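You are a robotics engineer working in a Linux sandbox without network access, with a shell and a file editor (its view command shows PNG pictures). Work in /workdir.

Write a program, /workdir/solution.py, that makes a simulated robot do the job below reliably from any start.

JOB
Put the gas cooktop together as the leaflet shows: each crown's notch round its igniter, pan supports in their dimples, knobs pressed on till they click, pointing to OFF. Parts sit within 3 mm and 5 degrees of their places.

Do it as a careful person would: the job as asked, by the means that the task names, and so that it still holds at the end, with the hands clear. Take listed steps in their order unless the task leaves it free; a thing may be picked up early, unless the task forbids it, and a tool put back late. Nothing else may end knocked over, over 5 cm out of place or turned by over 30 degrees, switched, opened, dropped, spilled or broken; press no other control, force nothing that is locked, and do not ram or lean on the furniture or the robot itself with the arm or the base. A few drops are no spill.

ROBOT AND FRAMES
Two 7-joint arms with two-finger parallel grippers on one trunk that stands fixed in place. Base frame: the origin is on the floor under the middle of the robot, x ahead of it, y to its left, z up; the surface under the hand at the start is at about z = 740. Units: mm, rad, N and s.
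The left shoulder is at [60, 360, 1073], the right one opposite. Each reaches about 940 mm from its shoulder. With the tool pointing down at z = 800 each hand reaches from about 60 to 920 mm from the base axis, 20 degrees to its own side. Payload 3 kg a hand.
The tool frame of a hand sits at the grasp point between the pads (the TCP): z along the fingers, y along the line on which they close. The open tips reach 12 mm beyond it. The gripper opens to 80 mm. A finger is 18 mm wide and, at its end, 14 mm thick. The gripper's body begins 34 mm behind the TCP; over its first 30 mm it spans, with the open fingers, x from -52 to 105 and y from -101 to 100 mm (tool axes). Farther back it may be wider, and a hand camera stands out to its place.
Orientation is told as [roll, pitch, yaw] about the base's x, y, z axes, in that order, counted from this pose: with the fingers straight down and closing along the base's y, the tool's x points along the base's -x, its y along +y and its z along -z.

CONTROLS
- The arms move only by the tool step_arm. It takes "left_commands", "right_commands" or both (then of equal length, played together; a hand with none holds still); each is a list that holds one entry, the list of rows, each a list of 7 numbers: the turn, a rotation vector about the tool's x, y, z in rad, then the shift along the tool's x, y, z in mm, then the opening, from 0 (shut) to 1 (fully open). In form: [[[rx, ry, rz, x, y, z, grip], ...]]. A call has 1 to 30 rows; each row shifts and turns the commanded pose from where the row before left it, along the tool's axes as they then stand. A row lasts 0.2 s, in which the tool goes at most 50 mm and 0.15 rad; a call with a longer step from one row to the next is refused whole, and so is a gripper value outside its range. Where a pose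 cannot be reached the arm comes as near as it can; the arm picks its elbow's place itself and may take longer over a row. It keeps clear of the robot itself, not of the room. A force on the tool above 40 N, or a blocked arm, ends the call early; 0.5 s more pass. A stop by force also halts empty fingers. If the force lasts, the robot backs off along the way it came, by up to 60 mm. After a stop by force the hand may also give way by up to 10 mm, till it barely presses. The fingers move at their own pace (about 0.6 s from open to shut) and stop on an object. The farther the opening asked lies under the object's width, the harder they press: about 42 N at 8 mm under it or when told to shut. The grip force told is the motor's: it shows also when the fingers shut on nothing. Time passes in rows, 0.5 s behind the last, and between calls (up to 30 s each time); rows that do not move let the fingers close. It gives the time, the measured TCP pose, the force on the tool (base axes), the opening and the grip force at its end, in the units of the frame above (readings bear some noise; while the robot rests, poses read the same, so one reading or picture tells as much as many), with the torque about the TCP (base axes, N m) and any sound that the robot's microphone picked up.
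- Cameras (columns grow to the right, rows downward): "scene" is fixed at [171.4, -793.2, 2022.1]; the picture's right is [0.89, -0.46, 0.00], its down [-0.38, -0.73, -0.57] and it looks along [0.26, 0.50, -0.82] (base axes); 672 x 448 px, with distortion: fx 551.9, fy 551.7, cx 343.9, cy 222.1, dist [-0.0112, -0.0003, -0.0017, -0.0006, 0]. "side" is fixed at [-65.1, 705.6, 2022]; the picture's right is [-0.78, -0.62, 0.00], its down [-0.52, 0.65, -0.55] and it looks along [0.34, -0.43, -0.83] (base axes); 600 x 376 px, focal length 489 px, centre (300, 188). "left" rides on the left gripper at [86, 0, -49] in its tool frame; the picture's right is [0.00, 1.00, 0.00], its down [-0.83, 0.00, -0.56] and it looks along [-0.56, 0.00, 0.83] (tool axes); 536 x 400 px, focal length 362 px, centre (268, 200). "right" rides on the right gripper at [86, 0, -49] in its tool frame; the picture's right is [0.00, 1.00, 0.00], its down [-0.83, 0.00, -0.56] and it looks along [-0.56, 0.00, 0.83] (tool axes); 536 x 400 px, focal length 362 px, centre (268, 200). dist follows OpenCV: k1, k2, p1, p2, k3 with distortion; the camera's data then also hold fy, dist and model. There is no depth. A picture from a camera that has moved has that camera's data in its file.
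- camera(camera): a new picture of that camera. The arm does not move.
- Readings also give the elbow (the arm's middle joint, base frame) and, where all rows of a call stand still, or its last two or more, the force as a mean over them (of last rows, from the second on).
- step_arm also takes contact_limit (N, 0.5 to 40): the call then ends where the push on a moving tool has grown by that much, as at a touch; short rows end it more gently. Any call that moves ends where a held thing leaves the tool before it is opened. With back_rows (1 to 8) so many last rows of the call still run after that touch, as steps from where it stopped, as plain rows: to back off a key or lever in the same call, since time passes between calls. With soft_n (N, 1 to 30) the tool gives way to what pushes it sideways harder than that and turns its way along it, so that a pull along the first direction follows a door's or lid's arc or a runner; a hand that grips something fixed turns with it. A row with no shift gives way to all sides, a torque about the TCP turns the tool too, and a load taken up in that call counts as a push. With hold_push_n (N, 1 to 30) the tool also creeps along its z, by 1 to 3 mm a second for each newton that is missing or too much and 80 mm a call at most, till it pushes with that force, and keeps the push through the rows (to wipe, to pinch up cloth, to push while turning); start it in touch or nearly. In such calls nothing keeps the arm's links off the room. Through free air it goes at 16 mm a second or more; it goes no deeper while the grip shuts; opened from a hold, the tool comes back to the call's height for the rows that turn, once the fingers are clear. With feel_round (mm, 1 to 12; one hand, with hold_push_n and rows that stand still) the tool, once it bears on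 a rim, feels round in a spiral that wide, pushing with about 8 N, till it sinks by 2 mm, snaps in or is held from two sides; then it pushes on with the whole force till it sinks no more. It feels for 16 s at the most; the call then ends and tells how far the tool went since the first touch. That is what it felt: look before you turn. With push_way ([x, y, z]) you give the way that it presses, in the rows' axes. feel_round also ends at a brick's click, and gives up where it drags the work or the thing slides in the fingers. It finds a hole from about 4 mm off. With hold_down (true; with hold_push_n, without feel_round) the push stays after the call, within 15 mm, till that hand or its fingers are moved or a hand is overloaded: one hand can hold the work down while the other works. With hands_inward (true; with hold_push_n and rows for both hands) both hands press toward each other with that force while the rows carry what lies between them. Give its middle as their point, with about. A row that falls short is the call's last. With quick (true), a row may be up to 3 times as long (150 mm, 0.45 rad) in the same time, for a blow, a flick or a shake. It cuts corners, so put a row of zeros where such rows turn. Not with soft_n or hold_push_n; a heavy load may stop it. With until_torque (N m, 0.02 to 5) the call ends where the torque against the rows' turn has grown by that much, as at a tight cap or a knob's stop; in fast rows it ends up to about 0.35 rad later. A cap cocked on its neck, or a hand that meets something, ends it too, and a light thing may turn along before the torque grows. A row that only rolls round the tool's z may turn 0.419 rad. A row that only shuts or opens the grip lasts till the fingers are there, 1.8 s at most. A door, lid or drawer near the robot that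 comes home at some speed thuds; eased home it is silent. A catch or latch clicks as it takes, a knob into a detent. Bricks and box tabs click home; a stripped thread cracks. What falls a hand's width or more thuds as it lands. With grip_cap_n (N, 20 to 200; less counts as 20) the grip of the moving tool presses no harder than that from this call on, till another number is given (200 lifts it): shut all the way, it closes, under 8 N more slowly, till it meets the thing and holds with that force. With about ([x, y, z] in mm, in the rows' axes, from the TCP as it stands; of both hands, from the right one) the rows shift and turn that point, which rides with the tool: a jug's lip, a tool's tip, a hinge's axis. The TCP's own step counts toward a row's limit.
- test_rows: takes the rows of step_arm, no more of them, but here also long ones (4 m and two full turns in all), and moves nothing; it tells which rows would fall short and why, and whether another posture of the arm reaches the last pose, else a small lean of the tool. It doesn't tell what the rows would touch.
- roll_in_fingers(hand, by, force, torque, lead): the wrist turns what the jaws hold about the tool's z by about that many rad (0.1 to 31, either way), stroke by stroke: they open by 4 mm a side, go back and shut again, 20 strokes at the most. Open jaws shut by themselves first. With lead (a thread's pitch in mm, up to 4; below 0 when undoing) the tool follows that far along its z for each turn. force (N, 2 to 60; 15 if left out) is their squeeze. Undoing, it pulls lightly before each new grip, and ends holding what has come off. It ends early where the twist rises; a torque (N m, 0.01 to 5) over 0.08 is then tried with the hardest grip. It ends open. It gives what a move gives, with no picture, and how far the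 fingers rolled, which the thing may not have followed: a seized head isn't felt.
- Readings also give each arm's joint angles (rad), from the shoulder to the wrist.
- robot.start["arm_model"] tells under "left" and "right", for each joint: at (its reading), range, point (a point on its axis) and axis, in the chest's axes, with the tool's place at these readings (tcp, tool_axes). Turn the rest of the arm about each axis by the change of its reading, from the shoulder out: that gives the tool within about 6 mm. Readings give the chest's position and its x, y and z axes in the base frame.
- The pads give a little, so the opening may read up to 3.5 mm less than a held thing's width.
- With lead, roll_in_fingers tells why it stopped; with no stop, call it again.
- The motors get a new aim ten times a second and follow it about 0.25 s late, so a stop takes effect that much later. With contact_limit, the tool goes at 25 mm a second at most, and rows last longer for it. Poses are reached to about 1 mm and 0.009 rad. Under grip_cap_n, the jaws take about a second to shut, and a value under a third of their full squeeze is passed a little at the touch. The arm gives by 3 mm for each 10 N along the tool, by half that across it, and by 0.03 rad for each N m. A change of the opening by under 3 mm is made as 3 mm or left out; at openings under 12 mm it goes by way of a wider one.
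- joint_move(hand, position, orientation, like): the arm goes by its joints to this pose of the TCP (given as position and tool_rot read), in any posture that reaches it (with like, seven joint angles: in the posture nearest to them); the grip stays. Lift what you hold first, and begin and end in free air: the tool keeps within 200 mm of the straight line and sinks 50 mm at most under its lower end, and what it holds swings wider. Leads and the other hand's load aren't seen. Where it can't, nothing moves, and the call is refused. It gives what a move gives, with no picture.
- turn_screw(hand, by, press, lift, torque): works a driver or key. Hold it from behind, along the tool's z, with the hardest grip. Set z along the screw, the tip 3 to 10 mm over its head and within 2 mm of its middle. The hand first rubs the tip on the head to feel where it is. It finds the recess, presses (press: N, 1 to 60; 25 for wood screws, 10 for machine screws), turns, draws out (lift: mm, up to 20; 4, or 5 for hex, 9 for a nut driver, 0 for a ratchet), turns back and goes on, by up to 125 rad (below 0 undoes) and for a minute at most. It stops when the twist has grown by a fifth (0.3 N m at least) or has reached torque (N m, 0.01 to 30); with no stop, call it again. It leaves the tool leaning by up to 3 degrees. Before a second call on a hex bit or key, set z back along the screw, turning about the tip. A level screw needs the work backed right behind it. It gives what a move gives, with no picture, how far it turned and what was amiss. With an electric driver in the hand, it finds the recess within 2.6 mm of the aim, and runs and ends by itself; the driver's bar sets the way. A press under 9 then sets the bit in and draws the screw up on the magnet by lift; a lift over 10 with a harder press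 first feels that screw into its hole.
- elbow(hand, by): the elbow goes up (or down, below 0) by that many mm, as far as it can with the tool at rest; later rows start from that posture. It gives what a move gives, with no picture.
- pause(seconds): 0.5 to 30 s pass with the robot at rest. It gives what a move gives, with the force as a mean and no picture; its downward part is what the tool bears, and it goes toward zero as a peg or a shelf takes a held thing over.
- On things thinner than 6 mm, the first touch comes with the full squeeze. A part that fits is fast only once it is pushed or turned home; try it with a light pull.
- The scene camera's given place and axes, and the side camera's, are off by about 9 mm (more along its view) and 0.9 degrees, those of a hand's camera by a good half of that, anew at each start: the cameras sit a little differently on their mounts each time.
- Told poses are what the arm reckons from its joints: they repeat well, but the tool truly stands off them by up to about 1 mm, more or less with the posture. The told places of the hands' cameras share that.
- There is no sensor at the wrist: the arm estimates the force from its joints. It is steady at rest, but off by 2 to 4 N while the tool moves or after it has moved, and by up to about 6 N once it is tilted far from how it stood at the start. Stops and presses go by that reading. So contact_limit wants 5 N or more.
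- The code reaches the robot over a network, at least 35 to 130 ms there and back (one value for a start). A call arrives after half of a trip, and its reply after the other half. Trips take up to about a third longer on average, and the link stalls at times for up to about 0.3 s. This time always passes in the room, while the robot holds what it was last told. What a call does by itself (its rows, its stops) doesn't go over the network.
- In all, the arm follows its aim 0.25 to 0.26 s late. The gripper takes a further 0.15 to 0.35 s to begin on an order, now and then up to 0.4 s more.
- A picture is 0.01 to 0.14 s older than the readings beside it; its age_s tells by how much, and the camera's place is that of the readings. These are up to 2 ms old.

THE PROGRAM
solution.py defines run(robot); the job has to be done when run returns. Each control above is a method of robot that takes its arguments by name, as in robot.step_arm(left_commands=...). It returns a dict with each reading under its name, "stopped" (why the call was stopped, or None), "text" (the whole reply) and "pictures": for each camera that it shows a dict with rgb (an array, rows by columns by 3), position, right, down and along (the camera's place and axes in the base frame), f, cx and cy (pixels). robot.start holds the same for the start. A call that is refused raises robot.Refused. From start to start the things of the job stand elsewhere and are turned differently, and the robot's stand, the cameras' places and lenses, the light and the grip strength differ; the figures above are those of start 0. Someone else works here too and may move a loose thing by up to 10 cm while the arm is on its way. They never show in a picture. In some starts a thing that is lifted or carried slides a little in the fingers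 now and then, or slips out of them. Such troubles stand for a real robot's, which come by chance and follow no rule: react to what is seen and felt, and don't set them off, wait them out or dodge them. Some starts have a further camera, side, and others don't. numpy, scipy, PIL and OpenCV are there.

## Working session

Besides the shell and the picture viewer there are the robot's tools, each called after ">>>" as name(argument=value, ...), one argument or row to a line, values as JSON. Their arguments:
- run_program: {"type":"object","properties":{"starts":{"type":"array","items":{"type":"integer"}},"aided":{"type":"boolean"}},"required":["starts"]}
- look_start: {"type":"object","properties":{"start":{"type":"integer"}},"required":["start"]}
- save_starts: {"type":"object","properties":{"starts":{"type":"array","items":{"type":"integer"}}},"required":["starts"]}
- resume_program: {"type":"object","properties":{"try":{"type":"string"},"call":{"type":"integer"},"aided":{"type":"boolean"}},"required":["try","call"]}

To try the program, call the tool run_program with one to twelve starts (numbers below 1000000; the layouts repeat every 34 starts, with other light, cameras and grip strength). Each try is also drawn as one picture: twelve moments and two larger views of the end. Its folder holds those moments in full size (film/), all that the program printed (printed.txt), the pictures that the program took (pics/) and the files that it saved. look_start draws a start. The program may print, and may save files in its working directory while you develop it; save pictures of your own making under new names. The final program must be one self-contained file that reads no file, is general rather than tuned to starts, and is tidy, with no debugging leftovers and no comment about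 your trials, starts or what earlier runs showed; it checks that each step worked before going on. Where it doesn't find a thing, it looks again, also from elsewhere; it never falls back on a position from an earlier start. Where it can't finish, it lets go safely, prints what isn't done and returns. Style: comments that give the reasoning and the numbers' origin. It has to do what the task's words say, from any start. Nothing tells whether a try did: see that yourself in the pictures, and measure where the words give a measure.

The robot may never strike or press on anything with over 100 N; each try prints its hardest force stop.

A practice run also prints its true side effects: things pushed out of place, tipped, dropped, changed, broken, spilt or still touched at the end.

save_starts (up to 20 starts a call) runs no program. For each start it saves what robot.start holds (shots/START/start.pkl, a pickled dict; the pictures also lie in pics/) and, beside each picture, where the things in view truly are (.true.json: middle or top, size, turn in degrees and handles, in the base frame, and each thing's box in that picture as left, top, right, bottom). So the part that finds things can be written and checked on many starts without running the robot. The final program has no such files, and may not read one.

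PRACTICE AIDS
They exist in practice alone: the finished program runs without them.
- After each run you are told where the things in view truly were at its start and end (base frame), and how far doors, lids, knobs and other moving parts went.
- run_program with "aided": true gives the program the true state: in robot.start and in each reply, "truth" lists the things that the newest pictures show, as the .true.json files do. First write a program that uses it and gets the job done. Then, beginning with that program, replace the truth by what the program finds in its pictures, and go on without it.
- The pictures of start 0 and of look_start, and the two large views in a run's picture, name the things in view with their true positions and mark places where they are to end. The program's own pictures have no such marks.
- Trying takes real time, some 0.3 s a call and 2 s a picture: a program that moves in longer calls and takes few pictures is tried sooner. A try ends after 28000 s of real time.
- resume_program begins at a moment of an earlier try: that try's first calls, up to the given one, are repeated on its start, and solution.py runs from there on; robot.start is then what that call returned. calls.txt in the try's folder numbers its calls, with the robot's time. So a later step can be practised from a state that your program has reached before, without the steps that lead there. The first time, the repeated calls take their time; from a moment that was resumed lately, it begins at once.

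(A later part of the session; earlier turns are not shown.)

View /workdir/runs/054_start407/film.png

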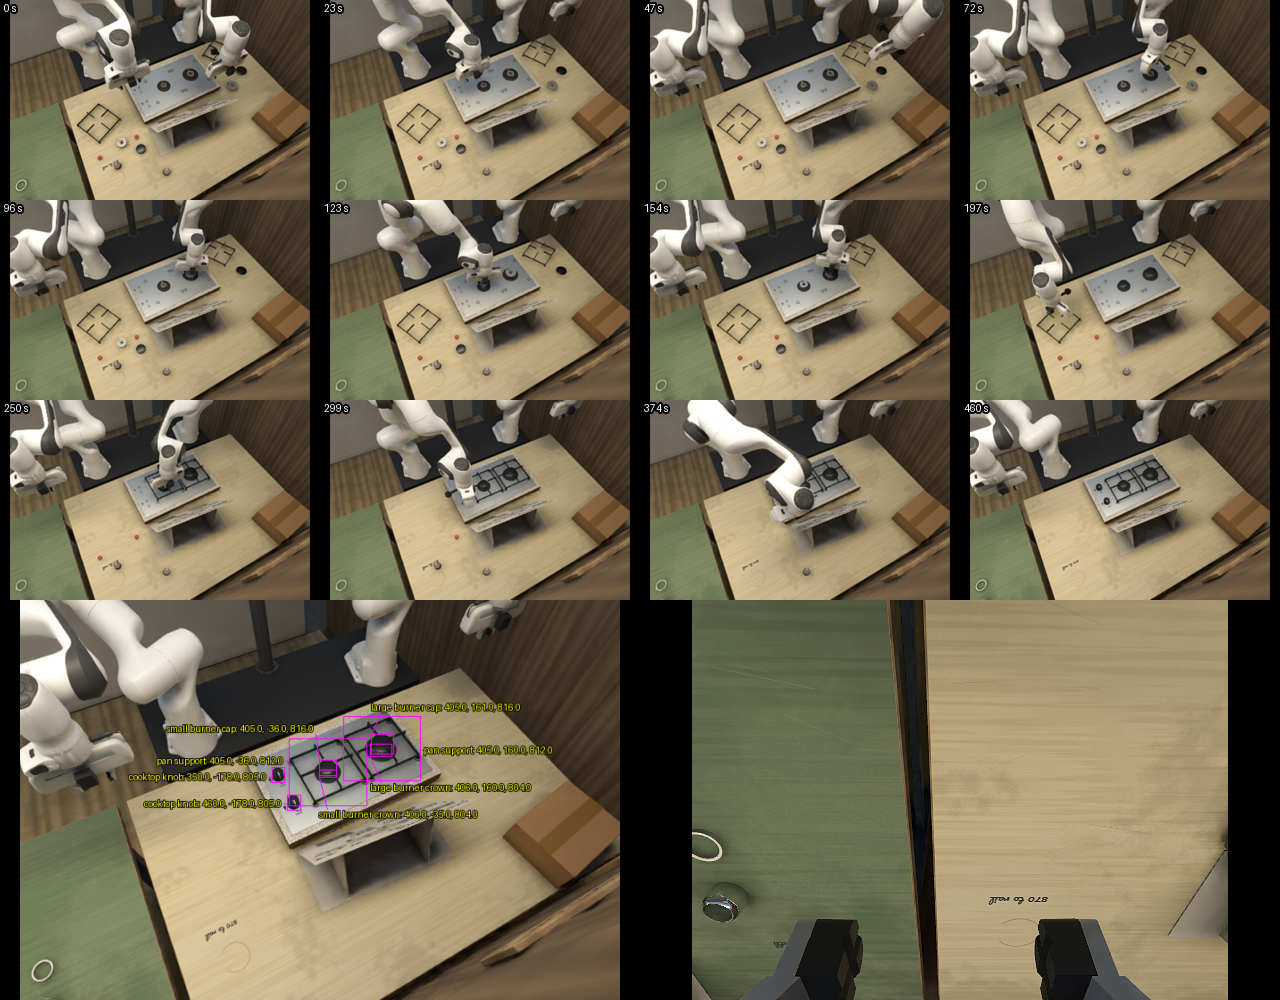

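```bash
cd /workdir && grep -h -o "stopped in row [0-9]* (.* hand): .\{0,45\}" runs/0{37,39,47,49,51,53}_*/trace.txt | sed 's/row [0-9]* (.* hand)//; s/[0-9.]\+/N/g' | sort | uniq -c; grep "stopped in row" runs/0{37,39,47,49,51,53}_*/trace.txt | grep -v "changed\|held thing" | cut -c1-330
```

```text
     90 stopped in : it sank and bears again, or is held from two 
    889 stopped in : the force on the tool changed by as much as w
      7 stopped in : the force on the tool passed its limit at N 
     67 stopped in : the held thing left the tool; the commanded p
runs/037_start228/trace.txt:  277  #194 put_home r 10 {'hold_push_n': 6, 'feel_round': 4} [659.9, -177.1, 804.2] [0.4, -0.3, 90.2] f [1.4, -0.4, 3.4] w 22.5 e [328.0, -384.0, 1259.0]  stopped in row 10 (right hand): it sank and bears again, or is held from two sides; the commanded pose is now the measured one
runs/037_start228/trace.txt:  412  #271 put_home r 10 {'hold_push_n': 6, 'feel_round': 4} [550.2, -180.1, 816.7] [-0.4, -0.3, 100.2] f [-1.1, 0.9, 1.5] w 33.0 e [247.0, -306.0, 1335.0]  stopped in row 10 (right hand): it sank and bears again, or is held from two sides; the commanded pose is now the measured one
runs/037_start229/trace.txt:  356  #255 put_home r 10 {'hold_push_n': 6, 'feel_round': 4} [399.7, -128.4, 804.2] [-0.1, -0.1, 59.3] f [-0.3, 0.0, 0.1] w 22.3 e [204.0, -308.0, 1361.0]  stopped in row 10 (right hand): it sank and bears again, or is held from two sides; the commanded pose is now the measured one
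runs/037_start229/trace.txt:  423  #296 put_home r 10 {'hold_push_n': 6, 'feel_round': 4} [399.1, -127.5, 815.8] [0.2, -0.2, -30.5] f [-0.1, 0.2, 0.1] w 33.5 e [184.0, -297.0, 1369.0]  stopped in row 10 (right hand): it sank and bears again, or is held from two sides; the commanded pose is now the measured one
runs/037_start230/trace.txt:  382  #271 put_home r 10 {'hold_push_n': 6, 'feel_round': 4} [450.7, -78.8, 804.0] [0.1, 0.2, 70.2] f [-1.0, -0.1, 1.0] w 22.8 e [219.0, -267.0, 1342.0]  stopped in row 10 (right hand): it sank and bears again, or is held from two sides; the commanded pose is now the measured one
runs/037_start230/trace.txt:  486  #328 put_home r 10 {'hold_push_n': 6, 'feel_round': 4} [450.8, -78.6, 816.2] [-0.3, -0.4, 110.5] f [-1.9, -0.1, -0.8] w 33.3 e [202.0, -260.0, 1349.0]  stopped in row 10 (right hand): it sank and bears again, or is held from two sides; the commanded pose is now the measured one
runs/037_start231/trace.txt:  327  #227 put_home r 10 {'hold_push_n': 6, 'feel_round': 4} [399.8, -227.5, 804.0] [0.0, -0.5, 69.7] f [0.9, -0.3, -2.0] w 22.9 e [188.0, -342.0, 1373.0]  stopped in row 10 (right hand): it sank and bears again, or is held from two sides; the commanded pose is now the measured one
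runs/037_start231/trace.txt:  364  #249 put_home r 18 {'contact_limit': 30} [510.1, -228.0, 814.2] [0.0, 0.3, 109.3] f [-0.6, -0.6, -2.6] w 33.0 e [244.0, -398.0, 1340.0] snap stopped in row 14 (right hand): the force on the tool passed its limit at 40 N (the readings are from after the stop); the command
runs/037_start232/trace.txt:  346  #251 put_home r 10 {'hold_push_n': 6, 'feel_round': 4} [400.1, -128.2, 804.5] [-0.2, 0.5, 70.0] f [1.1, 0.3, 0.4] w 22.0 e [214.0, -324.0, 1359.0]  stopped in row 10 (right hand): it sank and bears again, or is held from two sides; the commanded pose is now the measured one
runs/037_start233/trace.txt:  344  #245 put_home r 10 {'hold_push_n': 6, 'feel_round': 4} [659.8, -127.9, 804.1] [-0.1, -0.3, 90.0] f [-0.1, -1.1, 0.9] w 23.0 e [320.0, -314.0, 1265.0]  stopped in row 10 (right hand): it sank and bears again, or is held from two sides; the commanded pose is now the measured one
runs/037_start233/trace.txt:  443  #305 put_home r 10 {'hold_push_n': 6, 'feel_round': 4} [660.5, -127.3, 816.8] [0.0, 0.6, 119.9] f [-2.4, -2.1, 4.1] w 33.6 e [310.0, -300.0, 1274.0]  stopped in row 10 (right hand): it sank and bears again, or is held from two sides; the commanded pose is now the measured one
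runs/037_start235/trace.txt:  100  #74 put_home l 10 {'hold_push_n': 6, 'feel_round': 4} [455.1, 210.1, 812.7] [0.1, -0.4, -129.8] f [-2.4, 2.4, -2.9] w 68.8 e [205.0, 328.0, 1364.0]  stopped in row 10 (left hand): it sank and bears again, or is held from two sides; the commanded pose is now the measured one
runs/037_start236/trace.txt:  326  #225 put_home r 10 {'hold_push_n': 6, 'feel_round': 4} [560.0, -77.4, 804.3] [0.0, 0.6, 90.4] f [-0.1, 0.4, 1.6] w 22.8 e [268.0, -265.0, 1306.0]  stopped in row 10 (right hand): it sank and bears again, or is held from two sides; the commanded pose is now the measured one
runs/037_start237/trace.txt:  383  #288 put_home r 16 {'contact_limit': 6} [350.4, -177.7, 804.5] [0.0, 0.0, 60.3] f [0.7, -0.2, 0.7] w 22.4 e [170.0, -319.0, 1378.0]  stopped in row 15 (right hand): the force on the tool passed its limit at 56 N (the readings are from after the stop); the command
runs/037_start251/trace.txt:  296  #219 put_home r 10 {'hold_push_n': 6, 'feel_round': 4} [461.0, -73.6, 803.8] [0.0, 0.7, 90.6] f [-0.3, -0.5, 0.8] w 23.0 e [164.0, -186.0, 1329.0]  stopped in row 10 (right hand): it sank and bears again, or is held from two sides; the commanded pose is now the measured one
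runs/037_start251/trace.txt:  387  #286 put_home r 10 {'hold_push_n': 6, 'feel_round': 4} [460.5, -75.9, 816.1] [-0.3, -0.6, 70.5] f [0.3, 1.0, 1.1] w 33.4 e [151.0, -185.0, 1333.0]  stopped in row 10 (right hand): it sank and bears again, or is held from two sides; the commanded pose is now the measured one
runs/037_start251/trace.txt:  430  #310 put_home l 10 {'hold_push_n': 6, 'feel_round': 4} [350.5, -77.8, 815.9] [0.3, -0.5, -69.8] f [1.2, 0.3, 1.1] w 33.1 e [155.0, 188.0, 1333.0]  stopped in row 10 (left hand): it sank and bears again, or is held from two sides; the commanded pose is now the measured one
runs/037_start260/trace.txt:  348  #261 put_home r 16 {'contact_limit': 6} [450.7, -278.6, 825.8] [0.1, 0.0, 70.6] f [-0.5, 2.0, 2.2] w 19.8 e [183.0, -359.0, 1376.0]  stopped in row 6 (right hand): the force on the tool passed its limit at 45 N (the readings are from after the stop); the commande
runs/037_start260/trace.txt:  352  #262 put_home r 10 {'hold_push_n': 6, 'feel_round': 4} [450.5, -278.0, 804.4] [-0.3, 0.2, 70.6] f [-1.2, 0.4, 3.0] w 22.0 e [207.0, -364.0, 1365.0]  stopped in row 10 (right hand): the force on the tool passed its limit at 40 N (the readings are from after the stop); the command
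runs/039_start238/trace.txt:  319  #229 put_home r 10 {'hold_push_n': 6, 'feel_round': 4} [560.2, -178.3, 803.3] [0.0, 0.4, 79.9] f [-0.7, 3.4, -3.1] w 22.2 e [267.0, -321.0, 1322.0]  stopped in row 10 (right hand): it sank and bears again, or is held from two sides; the commanded pose is now the measured one
runs/039_start238/trace.txt:  355  #252 put_home r 10 {'hold_push_n': 6, 'feel_round': 4} [449.9, -178.1, 804.5] [0.1, -0.1, 70.3] f [-1.7, 1.1, -0.5] w 22.9 e [215.0, -318.0, 1357.0]  stopped in row 10 (right hand): it sank and bears again, or is held from two sides; the commanded pose is now the measured one
runs/039_start238/trace.txt:  460  #316 put_home r 10 {'hold_push_n': 6, 'feel_round': 4} [449.6, -178.6, 815.9] [-0.3, -0.1, 100.4] f [1.0, 1.4, 0.9] w 33.3 e [202.0, -315.0, 1364.0]  stopped in row 10 (right hand): it sank and bears again, or is held from two sides; the commanded pose is now the measured one
runs/039_start239/trace.txt:  436  #296 put_home r 10 {'hold_push_n': 6, 'feel_round': 4} [610.4, -177.4, 804.7] [-0.4, 0.2, 90.1] f [-0.6, -0.3, 0.6] w 22.8 e [294.0, -337.0, 1300.0]  stopped in row 10 (right hand): it sank and bears again, or is held from two sides; the commanded pose is now the measured one
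runs/039_start239/trace.txt:  466  #317 put_home r 10 {'hold_push_n': 6, 'feel_round': 4} [499.5, -177.7, 804.8] [-1.5, 0.0, 59.7] f [-0.7, 0.4, 0.8] w 22.8 e [238.0, -321.0, 1344.0]  stopped in row 10 (right hand): it sank and bears again, or is held from two sides; the commanded pose is now the measured one
runs/039_start240/trace.txt:  443  #275 put_home l 10 {'hold_push_n': 6, 'feel_round': 4} [349.6, 121.6, 804.4] [0.2, -0.5, -89.9] f [0.1, -1.6, 0.2] w 22.0 e [174.0, 292.0, 1371.0]  stopped in row 10 (left hand): it sank and bears again, or is held from two sides; the commanded pose is now the measured one
runs/039_start242/trace.txt:  396  #277 put_home r 10 {'hold_push_n': 6, 'feel_round': 4} [459.7, -177.1, 803.4] [0.4, 0.3, 80.3] f [0.4, -0.9, 1.6] w 22.3 e [231.0, -344.0, 1351.0]  stopped in row 10 (right hand): it sank and bears again, or is held from two sides; the commanded pose is now the measured one
runs/039_start242/trace.txt:  455  #317 put_home r 10 {'hold_push_n': 6, 'feel_round': 4} [460.0, -178.6, 816.7] [0.0, -0.2, 90.8] f [0.5, -0.8, 2.4] w 33.6 e [215.0, -337.0, 1359.0]  stopped in row 10 (right hand): it sank and bears again, or is held from two sides; the commanded pose is now the measured one
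runs/039_start268/trace.txt:  335  #229 put_home r 10 {'hold_push_n': 6, 'feel_round': 4} [510.2, -127.8, 804.3] [0.2, 0.7, 80.0] f [0.5, -3.5, 0.7] w 22.3 e [247.0, -295.0, 1333.0]  stopped in row 10 (right hand): it sank and bears again, or is held from two sides; the commanded pose is now the measured one
runs/039_start287/trace.txt:  306  #219 put_home r 10 {'hold_push_n': 6, 'feel_round': 4} [460.3, -78.2, 804.5] [-0.2, 0.5, 90.4] f [-1.8, -0.1, 1.8] w 22.1 e [161.0, -184.0, 1329.0]  stopped in row 10 (right hand): it sank and bears again, or is held from two sides; the commanded pose is now the measured one
runs/039_start287/trace.txt:  338  #242 put_home r 10 {'hold_push_n': 6, 'feel_round': 4} [349.2, -79.3, 804.5] [0.3, -0.1, 69.9] f [-2.2, 0.3, 0.0] w 23.0 e [61.0, -170.0, 1339.0]  stopped in row 10 (right hand): it sank and bears again, or is held from two sides; the commanded pose is now the measured one
runs/039_start289/trace.txt:  328  #225 put_home r 10 {'hold_push_n': 6, 'feel_round': 4} [460.3, -78.7, 804.0] [0.0, 0.1, 80.4] f [-0.1, 0.1, 0.8] w 23.0 e [254.0, -314.0, 1332.0]  stopped in row 10 (right hand): it sank and bears again, or is held from two sides; the commanded pose is now the measured one
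runs/039_start289/trace.txt:  365  #248 put_home r 10 {'hold_push_n': 6, 'feel_round': 4} [349.7, -78.7, 803.4] [-0.4, -0.2, 79.7] f [-0.1, 0.9, 1.0] w 23.0 e [204.0, -300.0, 1360.0]  stopped in row 10 (right hand): it sank and bears again, or is held from two sides; the commanded pose is now the measured one
runs/039_start292/trace.txt:  142  #99 put_home l 10 {'hold_push_n': 6, 'feel_round': 4} [404.6, 264.9, 812.5] [0.1, -0.9, -50.1] f [-0.5, -1.3, -1.0] w 50.7 e [176.0, 360.0, 1378.0]  stopped in row 10 (left hand): it sank and bears again, or is held from two sides; the commanded pose is now the measured one
runs/039_start292/trace.txt:  289  #197 put_home l 10 {'hold_push_n': 6, 'feel_round': 4} [460.4, 120.4, 803.3] [0.2, 0.4, -60.2] f [0.8, 0.0, 0.4] w 23.1 e [234.0, 307.0, 1344.0]  stopped in row 10 (left hand): it sank and bears again, or is held from two sides; the commanded pose is now the measured one
runs/039_start292/trace.txt:  325  #219 put_home r 10 {'hold_push_n': 6, 'feel_round': 4} [350.5, 121.9, 803.7] [0.3, -0.1, 59.7] f [1.2, 2.1, 0.9] w 22.3 e [236.0, -209.0, 1303.0]  stopped in row 10 (right hand): it sank and bears again, or is held from two sides; the commanded pose is now the measured one
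runs/039_start305/trace.txt:  299  #211 put_home r 10 {'hold_push_n': 6, 'feel_round': 4} [460.7, -177.3, 803.5] [0.1, 0.0, 79.5] f [-1.7, 0.5, 0.7] w 22.6 e [241.0, -370.0, 1345.0]  stopped in row 10 (right hand): it sank and bears again, or is held from two sides; the commanded pose is now the measured one
runs/039_start305/trace.txt:  334  #234 put_home r 10 {'hold_push_n': 6, 'feel_round': 4} [349.7, -177.3, 803.6] [-0.2, 0.3, 70.5] f [-1.0, -1.8, -1.1] w 22.1 e [172.0, -320.0, 1377.0]  stopped in row 10 (right hand): it sank and bears again, or is held from two sides; the commanded pose is now the measured one
runs/047_start321/trace.txt:  374  #264 put_home r 10 {'hold_push_n': 6, 'feel_round': 4} [350.2, -77.2, 804.3] [-0.1, 0.4, 59.7] f [-0.7, -1.1, 1.6] w 22.1 e [89.0, -189.0, 1350.0] q [-1.4, -0.4, 2.3, 2.6]  stopped in row 10 (right hand): it sank and bears again, or is held from two sides; the commanded pose is now the measured
runs/047_start342/trace.txt:  363  #240 put_home r 10 {'hold_push_n': 6, 'feel_round': 4} [459.8, 121.6, 804.4] [0.8, 0.7, 79.6] f [-1.9, 0.2, 2.4] w 23.2 e [285.0, -221.0, 1265.0] q [0.4, 0.7, 0.5, 1.9]  stopped in row 10 (right hand): it sank and bears again, or is held from two sides; the commanded pose is now the measured on
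runs/047_start344/trace.txt:  338  #230 put_home r 10 {'hold_push_n': 6, 'feel_round': 4} [460.5, -178.0, 803.1] [0.0, -0.2, 79.5] f [-0.1, 0.5, -0.2] w 22.4 e [248.0, -394.0, 1338.0] q [-0.5, 0.4, 0.8, 2.5]  stopped in row 10 (right hand): it sank and bears again, or is held from two sides; the commanded pose is now the measure
runs/047_start344/trace.txt:  371  #253 put_home r 10 {'hold_push_n': 6, 'feel_round': 4} [350.0, -179.0, 804.2] [-0.4, 0.0, 60.0] f [1.1, 0.1, 0.8] w 22.4 e [179.0, -336.0, 1376.0] q [-0.2, 0.1, 0.6, 2.9]  stopped in row 10 (right hand): it sank and bears again, or is held from two sides; the commanded pose is now the measured 
runs/047_start355/trace.txt:  314  #219 put_home r 10 {'hold_push_n': 6, 'feel_round': 4} [460.4, -78.5, 804.3] [0.0, 0.2, 90.1] f [-0.3, 3.1, 1.8] w 22.1 e [224.0, -268.0, 1340.0] q [0.4, 0.4, 0.1, 2.4]  stopped in row 10 (right hand): it sank and bears again, or is held from two sides; the commanded pose is now the measured on
runs/047_start356/trace.txt:  295  #210 put_home r 10 {'hold_push_n': 6, 'feel_round': 4} [559.9, -277.4, 804.3] [-0.2, -0.7, -60.2] f [-1.0, 0.4, 3.9] w 22.8 e [248.0, -299.0, 1333.0] q [0.4, 0.4, -0.2, 2.4]  stopped in row 10 (right hand): it sank and bears again, or is held from two sides; the commanded pose is now the measur
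runs/047_start357/trace.txt:  119  #81 put_home l 10 {'hold_push_n': 6, 'feel_round': 4} [405.2, 261.8, 813.1] [-0.1, -0.2, 49.3] f [0.3, -0.1, 0.5] w 68.6 e [166.0, 322.0, 1380.0] q [0.5, 0.1, -0.2, 2.8]  stopped in row 10 (left hand): it sank and bears again, or is held from two sides; the commanded pose is now the measured on
runs/047_start357/trace.txt:  332  #224 put_home r 10 {'hold_push_n': 6, 'feel_round': 4} [460.0, -77.7, 804.1] [0.2, 0.0, 80.2] f [0.2, 0.5, 0.7] w 22.8 e [219.0, -260.0, 1340.0] q [0.5, 0.4, 0.1, 2.4]  stopped in row 10 (right hand): it sank and bears again, or is held from two sides; the commanded pose is now the measured one
runs/047_start357/trace.txt:  383  #264 put_home r 10 {'hold_push_n': 6, 'feel_round': 4} [350.0, -78.5, 804.7] [-0.7, 0.0, 59.9] f [-0.5, -0.3, 0.1] w 22.8 e [170.0, -264.0, 1365.0] q [0.7, 0.2, 0.1, 2.7]  stopped in row 10 (right hand): it sank and bears again, or is held from two sides; the commanded pose is now the measured 
runs/047_start357/trace.txt:  423  #284 put_home r 10 {'hold_push_n': 6, 'feel_round': 4} [459.9, -77.7, 816.1] [0.2, -0.3, 110.1] f [-1.1, 0.9, 1.5] w 33.0 e [226.0, -286.0, 1345.0] q [0.3, 0.3, 0.3, 2.4]  stopped in row 10 (right hand): it sank and bears again, or is held from two sides; the commanded pose is now the measured 
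< truncated lines 52-56 >
... its limit at 40 N (the readings are from after the stop); the 
runs/047_start368/trace.txt:  318  #226 put_home r 10 {'hold_push_n': 6, 'feel_round': 4} [509.7, -130.4, 804.5] [0.2, 0.2, 89.8] f [0.2, 0.1, 0.7] w 22.8 e [257.0, -320.0, 1331.0] q [0.1, 0.4, 0.4, 2.4]  stopped in row 10 (right hand): it sank and bears again, or is held from two sides; the commanded pose is now the measured on
runs/047_start368/trace.txt:  355  #253 put_home r 10 {'hold_push_n': 6, 'feel_round': 4} [398.8, -129.7, 804.4] [-0.1, 0.1, 70.2] f [-1.0, -0.3, 2.3] w 22.1 e [202.0, -307.0, 1362.0] q [0.2, 0.2, 0.4, 2.7]  stopped in row 10 (right hand): it sank and bears again, or is held from two sides; the commanded pose is now the measured
runs/049_start334/trace.txt:  372  #253 put_home r 10 {'hold_push_n': 6, 'feel_round': 4} [509.9, -127.5, 804.4] [-0.1, -0.3, 90.1] f [0.1, 3.1, 0.9] w 22.1 e [254.0, -312.0, 1332.0] q [0.1, 0.4, 0.3, 2.4]  stopped in row 10 (right hand): it sank and bears again, or is held from two sides; the commanded pose is now the measured 
runs/049_start334/trace.txt:  405  #276 put_home r 10 {'hold_push_n': 6, 'feel_round': 4} [399.8, -127.1, 806.5] [-0.4, -0.5, 69.8] f [0.3, -1.0, -0.5] w 21.8 e [198.0, -303.0, 1363.0] q [0.2, 0.2, 0.3, 2.7]  stopped in row 10 (right hand): it sank and bears again, or is held from two sides; the commanded pose is now the measure
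runs/049_start337/trace.txt:  332  #241 put_home r 14 {'contact_limit': 6} [510.0, -127.7, 826.0] [0.3, 0.2, 90.1] f [0.5, -0.7, 1.4] w 20.3 e [270.0, -385.0, 1322.0] q [-0.4, 0.5, 0.8, 2.3]  stopped in row 6 (right hand): the force on the tool passed its limit at 40 N (the readings are from after the stop); the commande
runs/049_start337/trace.txt:  340  #242 put_home r 10 {'hold_push_n': 6, 'feel_round': 4} [510.5, -129.0, 804.4] [0.3, 0.0, 90.8] f [1.2, -0.2, 0.6] w 22.7 e [283.0, -383.0, 1310.0] q [-0.4, 0.6, 0.8, 2.3]  stopped in row 10 (right hand): it sank and bears again, or is held from two sides; the commanded pose is now the measured 
runs/049_start374/trace.txt:  334  #227 put_home r 10 {'hold_push_n': 6, 'feel_round': 4} [560.1, -179.0, 805.4] [-0.1, -0.1, 80.6] f [1.7, 0.1, -0.3] w 21.9 e [258.0, -300.0, 1326.0] q [0.3, 0.4, 0.1, 2.3]  stopped in row 10 (right hand): it sank and bears again, or is held from two sides; the commanded pose is now the measured
runs/049_start374/trace.txt:  468  #309 put_home r 10 {'hold_push_n': 6, 'feel_round': 4} [449.8, -177.8, 816.0] [-0.1, 0.0, 119.9] f [0.6, -0.4, 0.5] w 33.6 e [197.0, -303.0, 1364.0] q [0.4, 0.2, 0.1, 2.6]  stopped in row 10 (right hand): it sank and bears again, or is held from two sides; the commanded pose is now the measured
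runs/049_start375/trace.txt:  295  #213 put_home r 10 {'hold_push_n': 6, 'feel_round': 4} [609.6, -178.0, 803.8] [0.1, 0.3, 90.5] f [1.1, -0.1, 2.6] w 23.0 e [294.0, -336.0, 1300.0] q [-0.0, 0.6, 0.3, 2.1]  stopped in row 10 (right hand): it sank and bears again, or is held from two sides; the commanded pose is now the measured 
runs/049_start375/trace.txt:  323  #233 put_home r 10 {'hold_push_n': 6, 'feel_round': 4} [500.0, -177.1, 803.8] [0.0, 0.2, 59.8] f [0.2, 0.6, 1.9] w 23.0 e [240.0, -321.0, 1343.0] q [0.1, 0.3, 0.3, 2.5]  stopped in row 10 (right hand): it sank and bears again, or is held from two sides; the commanded pose is now the measured on
runs/049_start375/trace.txt:  365  #255 put_home r 10 {'hold_push_n': 6, 'feel_round': 4} [609.7, -177.2, 816.7] [0.0, 1.0, -170.1] f [2.0, 0.9, 1.5] w 33.4 e [303.0, -400.0, 1288.0] q [-0.4, 0.6, 0.7, 2.1]  stopped in row 10 (right hand): it sank and bears again, or is held from two sides; the commanded pose is now the measured
runs/049_start376/trace.txt:  324  #213 put_home r 10 {'hold_push_n': 6, 'feel_round': 4} [459.9, 120.9, 804.4] [0.2, 0.2, 79.8] f [1.7, -2.0, -1.5] w 22.9 e [281.0, -219.0, 1268.0] q [0.4, 0.7, 0.5, 1.9]  stopped in row 10 (right hand): it sank and bears again, or is held from two sides; the commanded pose is now the measured o
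runs/049_start377/trace.txt:  458  #319 put_home r 10 {'hold_push_n': 6, 'feel_round': 4} [610.3, -276.9, 804.2] [-0.4, -0.5, -59.8] f [-0.2, 1.1, -0.1] w 22.8 e [273.0, -301.0, 1313.0] q [0.3, 0.5, -0.2, 2.2]  stopped in row 10 (right hand): it sank and bears again, or is held from two sides; the commanded pose is now the measu
runs/049_start377/trace.txt:  554  #369 put_home l 10 {'hold_push_n': 6, 'feel_round': 4} [499.6, -277.1, 804.1] [0.0, -1.0, -80.7] f [2.6, -1.6, 1.2] w 22.4 e [266.0, 118.0, 1148.0] q [0.8, 1.1, 0.3, 1.1]  stopped in row 10 (left hand): it sank and bears again, or is held from two sides; the commanded pose is now the measured o
runs/049_start379/trace.txt:  291  #209 put_home r 10 {'hold_push_n': 6, 'feel_round': 4} [560.3, -177.8, 804.7] [0.0, 0.2, 90.3] f [-2.6, -1.6, 4.5] w 22.0 e [276.0, -352.0, 1318.0] q [-0.1, 0.5, 0.4, 2.3]  stopped in row 10 (right hand): it sank and bears again, or is held from two sides; the commanded pose is now the measured
runs/049_start379/trace.txt:  389  #265 put_home r 10 {'hold_push_n': 6, 'feel_round': 4} [450.1, -177.6, 803.4] [0.0, 0.1, 70.1] f [-1.3, 2.2, 4.0] w 22.6 e [224.0, -337.0, 1355.0] q [-0.1, 0.3, 0.4, 2.6]  stopped in row 10 (right hand): it sank and bears again, or is held from two sides; the commanded pose is now the measured 
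runs/049_start380/trace.txt:  369  #258 put_home r 10 {'hold_push_n': 6, 'feel_round': 4} [560.1, -78.5, 804.2] [0.0, 0.5, 90.3] f [-0.7, 0.0, -0.4] w 23.0 e [270.0, -269.0, 1306.0] q [0.4, 0.5, 0.2, 2.1]  stopped in row 10 (right hand): it sank and bears again, or is held from two sides; the commanded pose is now the measured o
runs/049_start380/trace.txt:  432  #295 put_home r 10 {'hold_push_n': 6, 'feel_round': 4} [450.7, -78.3, 804.6] [0.1, 0.6, 70.5] f [-1.3, -0.1, -0.3] w 22.1 e [216.0, -262.0, 1343.0] q [0.5, 0.3, 0.1, 2.4]  stopped in row 10 (right hand): it sank and bears again, or is held from two sides; the commanded pose is now the measured 
runs/049_start381/trace.txt:  408  #288 put_home r 10 {'hold_push_n': 6, 'feel_round': 4} [560.5, -178.0, 816.2] [-0.1, 0.0, 99.6] f [-1.5, -2.1, -1.3] w 33.2 e [264.0, -338.0, 1327.0] q [-0.0, 0.4, 0.3, 2.3]  stopped in row 10 (right hand): it sank and bears again, or is held from two sides; the commanded pose is now the measur
runs/049_start381/trace.txt:  505  #349 put_home r 18 {'contact_limit': 30} [450.1, -177.5, 812.6] [-0.1, 0.1, 100.6] f [-1.4, 0.1, -0.2] w 33.2 e [204.0, -311.0, 1362.0] q [0.2, 0.2, 0.2, 2.6] snap stopped in row 15 (right hand): the force on the tool passed its limit at 40 N (the readings are from after the stop); the command
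runs/049_start383/trace.txt:  360  #249 put_home r 10 {'hold_push_n': 6, 'feel_round': 4} [500.9, -227.0, 804.7] [0.2, 0.3, 55.1] f [-2.2, 1.4, -0.1] w 22.9 e [224.0, -305.0, 1350.0] q [0.3, 0.3, -0.0, 2.5]  stopped in row 10 (right hand): it sank and bears again, or is held from two sides; the commanded pose is now the measured
runs/051_start384/trace.txt:  378  #259 put_home r 10 {'hold_push_n': 6, 'feel_round': 4} [400.6, -128.0, 803.6] [-0.2, 0.7, 60.6] f [-0.7, 0.1, -0.1] w 23.1 e [191.0, -286.0, 1363.0] q [0.4, 0.2, 0.1, 2.7]  stopped in row 10 (right hand): it sank and bears again, or is held from two sides; the commanded pose is now the measured
runs/051_start385/trace.txt:  100  #74 put_home l 10 {'hold_push_n': 6, 'feel_round': 4} [505.0, 159.8, 813.0] [0.1, -0.9, -38.8] f [-1.8, 0.3, -0.2] w 69.0 e [239.0, 322.0, 1343.0] q [0.1, 0.3, 0.3, 2.4]  stopped in row 10 (left hand): it sank and bears again, or is held from two sides; the commanded pose is now the measured on
runs/051_start385/trace.txt:  331  #229 put_home r 10 {'hold_push_n': 6, 'feel_round': 4} [450.1, -178.0, 803.9] [0.1, 0.3, 59.8] f [-0.5, 1.6, 2.4] w 22.2 e [212.0, -311.0, 1358.0] q [0.2, 0.3, 0.2, 2.6]  stopped in row 10 (right hand): it sank and bears again, or is held from two sides; the commanded pose is now the measured o
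runs/051_start386/trace.txt:  303  #208 put_home r 10 {'hold_push_n': 6, 'feel_round': 4} [609.5, -229.9, 805.0] [0.3, 0.1, 80.2] f [0.5, -0.1, -0.5] w 22.6 e [291.0, -374.0, 1304.0] q [-0.2, 0.5, 0.4, 2.1]  stopped in row 10 (right hand): it sank and bears again, or is held from two sides; the commanded pose is now the measured
runs/051_start386/trace.txt:  368  #250 put_home r 10 {'hold_push_n': 6, 'feel_round': 4} [500.0, -227.7, 804.6] [-0.1, -0.2, 80.1] f [0.3, -1.3, 0.2] w 22.1 e [231.0, -333.0, 1350.0] q [0.1, 0.3, 0.2, 2.5]  stopped in row 10 (right hand): it sank and bears again, or is held from two sides; the commanded pose is now the measured
runs/051_start387/trace.txt:  447  #292 put_home l 10 {'hold_push_n': 6, 'feel_round': 4} [349.8, -77.5, 816.6] [0.1, -0.7, -70.2] f [2.6, -1.2, -2.7] w 33.3 e [149.0, 185.0, 1334.0] q [1.2, 0.4, -0.2, 2.3]  stopped in row 10 (left hand): it sank and bears again, or is held from two sides; the commanded pose is now the measured 
runs/051_start389/trace.txt:  285  #206 put_home r 10 {'hold_push_n': 6, 'feel_round': 4} [459.4, -79.2, 804.4] [-0.6, -0.3, 89.9] f [0.9, 1.8, 0.8] w 22.1 e [220.0, -265.0, 1341.0] q [0.5, 0.4, 0.1, 2.4]  stopped in row 10 (right hand): it sank and bears again, or is held from two sides; the commanded pose is now the measured o
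runs/051_start389/trace.txt:  316  #226 put_home r 10 {'hold_push_n': 6, 'feel_round': 4} [349.7, -78.6, 804.6] [-0.2, 0.2, 70.0] f [-0.4, 0.6, 1.1] w 22.8 e [175.0, -271.0, 1365.0] q [0.6, 0.2, 0.2, 2.7]  stopped in row 10 (right hand): it sank and bears again, or is held from two sides; the commanded pose is now the measured o
runs/051_start390/trace.txt:  299  #209 put_home r 10 {'hold_push_n': 6, 'feel_round': 4} [560.0, -277.7, 804.3] [0.5, -0.7, -60.0] f [1.3, 0.4, 0.3] w 22.9 e [248.0, -303.0, 1334.0] q [0.4, 0.4, -0.2, 2.4]  stopped in row 10 (right hand): it sank and bears again, or is held from two sides; the commanded pose is now the measured
runs/051_start391/trace.txt:  106  #76 put_home l 10 {'hold_push_n': 6, 'feel_round': 4} [404.3, 259.8, 812.1] [-0.2, -0.6, 49.0] f [-1.5, 2.7, -0.7] w 68.7 e [156.0, 287.0, 1376.0] q [1.1, 0.1, -0.7, 2.8]  stopped in row 10 (left hand): it sank and bears again, or is held from two sides; the commanded pose is now the measured o
runs/051_start391/trace.txt:  345  #230 put_home r 10 {'hold_push_n': 6, 'feel_round': 4} [460.6, -78.8, 804.6] [-0.1, 0.1, 79.7] f [4.0, 1.1, 1.9] w 23.1 e [225.0, -270.0, 1340.0] q [0.4, 0.4, 0.2, 2.4]  stopped in row 10 (right hand): it sank and bears again, or is held from two sides; the commanded pose is now the measured on
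runs/051_start393/trace.txt:  320  #229 put_home r 10 {'hold_push_n': 6, 'feel_round': 4} [450.9, -276.2, 803.7] [-0.2, 0.5, 70.4] f [-1.5, -1.1, 0.3] w 22.2 e [211.0, -385.0, 1361.0] q [-0.4, 0.3, 0.5, 2.7]  stopped in row 10 (right hand): it sank and bears again, or is held from two sides; the commanded pose is now the measure
runs/051_start394/trace.txt:  142  #101 put_home l 10 {'hold_push_n': 6, 'feel_round': 4} [403.7, 266.0, 822.0] [0.0, 1.9, -49.5] f [-0.3, 1.5, -1.8] w 50.3 e [162.0, 353.0, 1383.0] q [-0.5, 0.1, 0.7, 2.8]  stopped in row 10 (left hand): it sank and bears again, or is held from two sides; the commanded pose is now the measured o
runs/051_start394/trace.txt:  288  #206 put_home l 10 {'hold_push_n': 6, 'feel_round': 4} [459.6, 123.1, 804.4] [0.0, -0.8, -60.5] f [-0.3, -1.0, 0.4] w 22.9 e [216.0, 280.0, 1349.0] q [0.4, 0.3, 0.1, 2.5]  stopped in row 10 (left hand): it sank and bears again, or is held from two sides; the commanded pose is now the measured o
runs/051_start394/trace.txt:  333  #229 put_home r 10 {'hold_push_n': 6, 'feel_round': 4} [349.7, 121.9, 803.9] [-0.2, -0.2, 60.4] f [0.9, -0.3, -0.2] w 22.2 e [236.0, -209.0, 1303.0] q [0.6, 0.6, 0.4, 2.1]  stopped in row 10 (right hand): it sank and bears again, or is held from two sides; the commanded pose is now the measured
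runs/051_start394/trace.txt:  401  #269 put_home r 10 {'hold_push_n': 6, 'feel_round': 4} [349.8, 121.6, 816.1] [-0.4, -0.3, 119.9] f [1.0, 1.1, -0.3] w 33.7 e [252.0, -229.0, 1303.0] q [0.4, 0.6, 0.6, 2.1]  stopped in row 10 (right hand): it sank and bears again, or is held from two sides; the commanded pose is now the measured
runs/051_start395/trace.txt:  314  #223 put_home r 10 {'hold_push_n': 6, 'feel_round': 4} [509.4, -128.5, 803.4] [-0.1, -0.3, 81.8] f [2.0, 1.2, -1.0] w 22.5 e [267.0, -341.0, 1325.0] q [-0.1, 0.5, 0.5, 2.3]  stopped in row 10 (right hand): it sank and bears again, or is held from two sides; the commanded pose is now the measure
runs/053_start389/trace.txt:  490  #372 put_home r 10 {'hold_push_n': 6, 'feel_round': 4} [459.2, -77.6, 816.0] [0.0, 0.8, 109.9] f [1.6, 1.0, -0.5] w 33.4 e [229.0, -290.0, 1344.0] q [0.2, 0.3, 0.3, 2.4]  stopped in row 10 (right hand): it sank and bears again, or is held from two sides; the commanded pose is now the measured o
runs/053_start391/trace.txt:  397  #281 put_home r 10 {'hold_push_n': 6, 'feel_round': 4} [460.8, -78.8, 804.4] [0.0, 0.6, 80.0] f [2.3, -1.2, 0.1] w 23.1 e [229.0, -275.0, 1339.0] q [0.4, 0.4, 0.2, 2.4]  stopped in row 10 (right hand): it sank and bears again, or is held from two sides; the commanded pose is now the measured on
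runs/053_start391/trace.txt:  429  #301 put_home r 10 {'hold_push_n': 6, 'feel_round': 4} [350.1, -78.3, 804.0] [-0.2, -0.3, 70.3] f [0.9, 0.2, 1.0] w 22.5 e [181.0, -275.0, 1364.0] q [0.5, 0.2, 0.2, 2.7]  stopped in row 10 (right hand): it sank and bears again, or is held from two sides; the commanded pose is now the measured o
runs/053_start391/trace.txt:  470  #324 put_home r 10 {'hold_push_n': 6, 'feel_round': 4} [459.6, -78.6, 815.6] [-0.5, 0.1, 109.5] f [2.1, -0.8, 0.0] w 33.4 e [235.0, -302.0, 1342.0] q [0.1, 0.4, 0.4, 2.4]  stopped in row 10 (right hand): it sank and bears again, or is held from two sides; the commanded pose is now the measured 
runs/053_start392/trace.txt:  381  #287 put_home r 10 {'hold_push_n': 6, 'feel_round': 4} [450.2, -228.5, 804.5] [0.0, 0.2, 59.9] f [-0.1, 0.0, -0.6] w 23.1 e [210.0, -339.0, 1362.0] q [-0.0, 0.2, 0.3, 2.7]  stopped in row 10 (right hand): it sank and bears again, or is held from two sides; the commanded pose is now the measured
runs/053_start392/trace.txt:  476  #345 put_home r 10 {'hold_push_n': 6, 'feel_round': 4} [449.8, -228.1, 818.9] [-0.4, -0.3, 99.9] f [1.3, 0.2, -2.9] w 33.0 e [198.0, -349.0, 1369.0] q [-0.2, 0.2, 0.4, 2.7]  stopped in row 10 (right hand): it sank and bears again, or is held from two sides; the commanded pose is now the measure
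runs/053_start393/trace.txt:  404  #312 put_home r 10 {'hold_push_n': 6, 'feel_round': 4} [561.1, -277.0, 804.3] [0.0, 0.5, 90.4] f [-1.0, 0.4, 1.7] w 22.6 e [266.0, -428.0, 1317.0] q [-0.6, 0.5, 0.6, 2.3]  stopped in row 10 (right hand): it sank and bears again, or is held from two sides; the commanded pose is now the measured 
```

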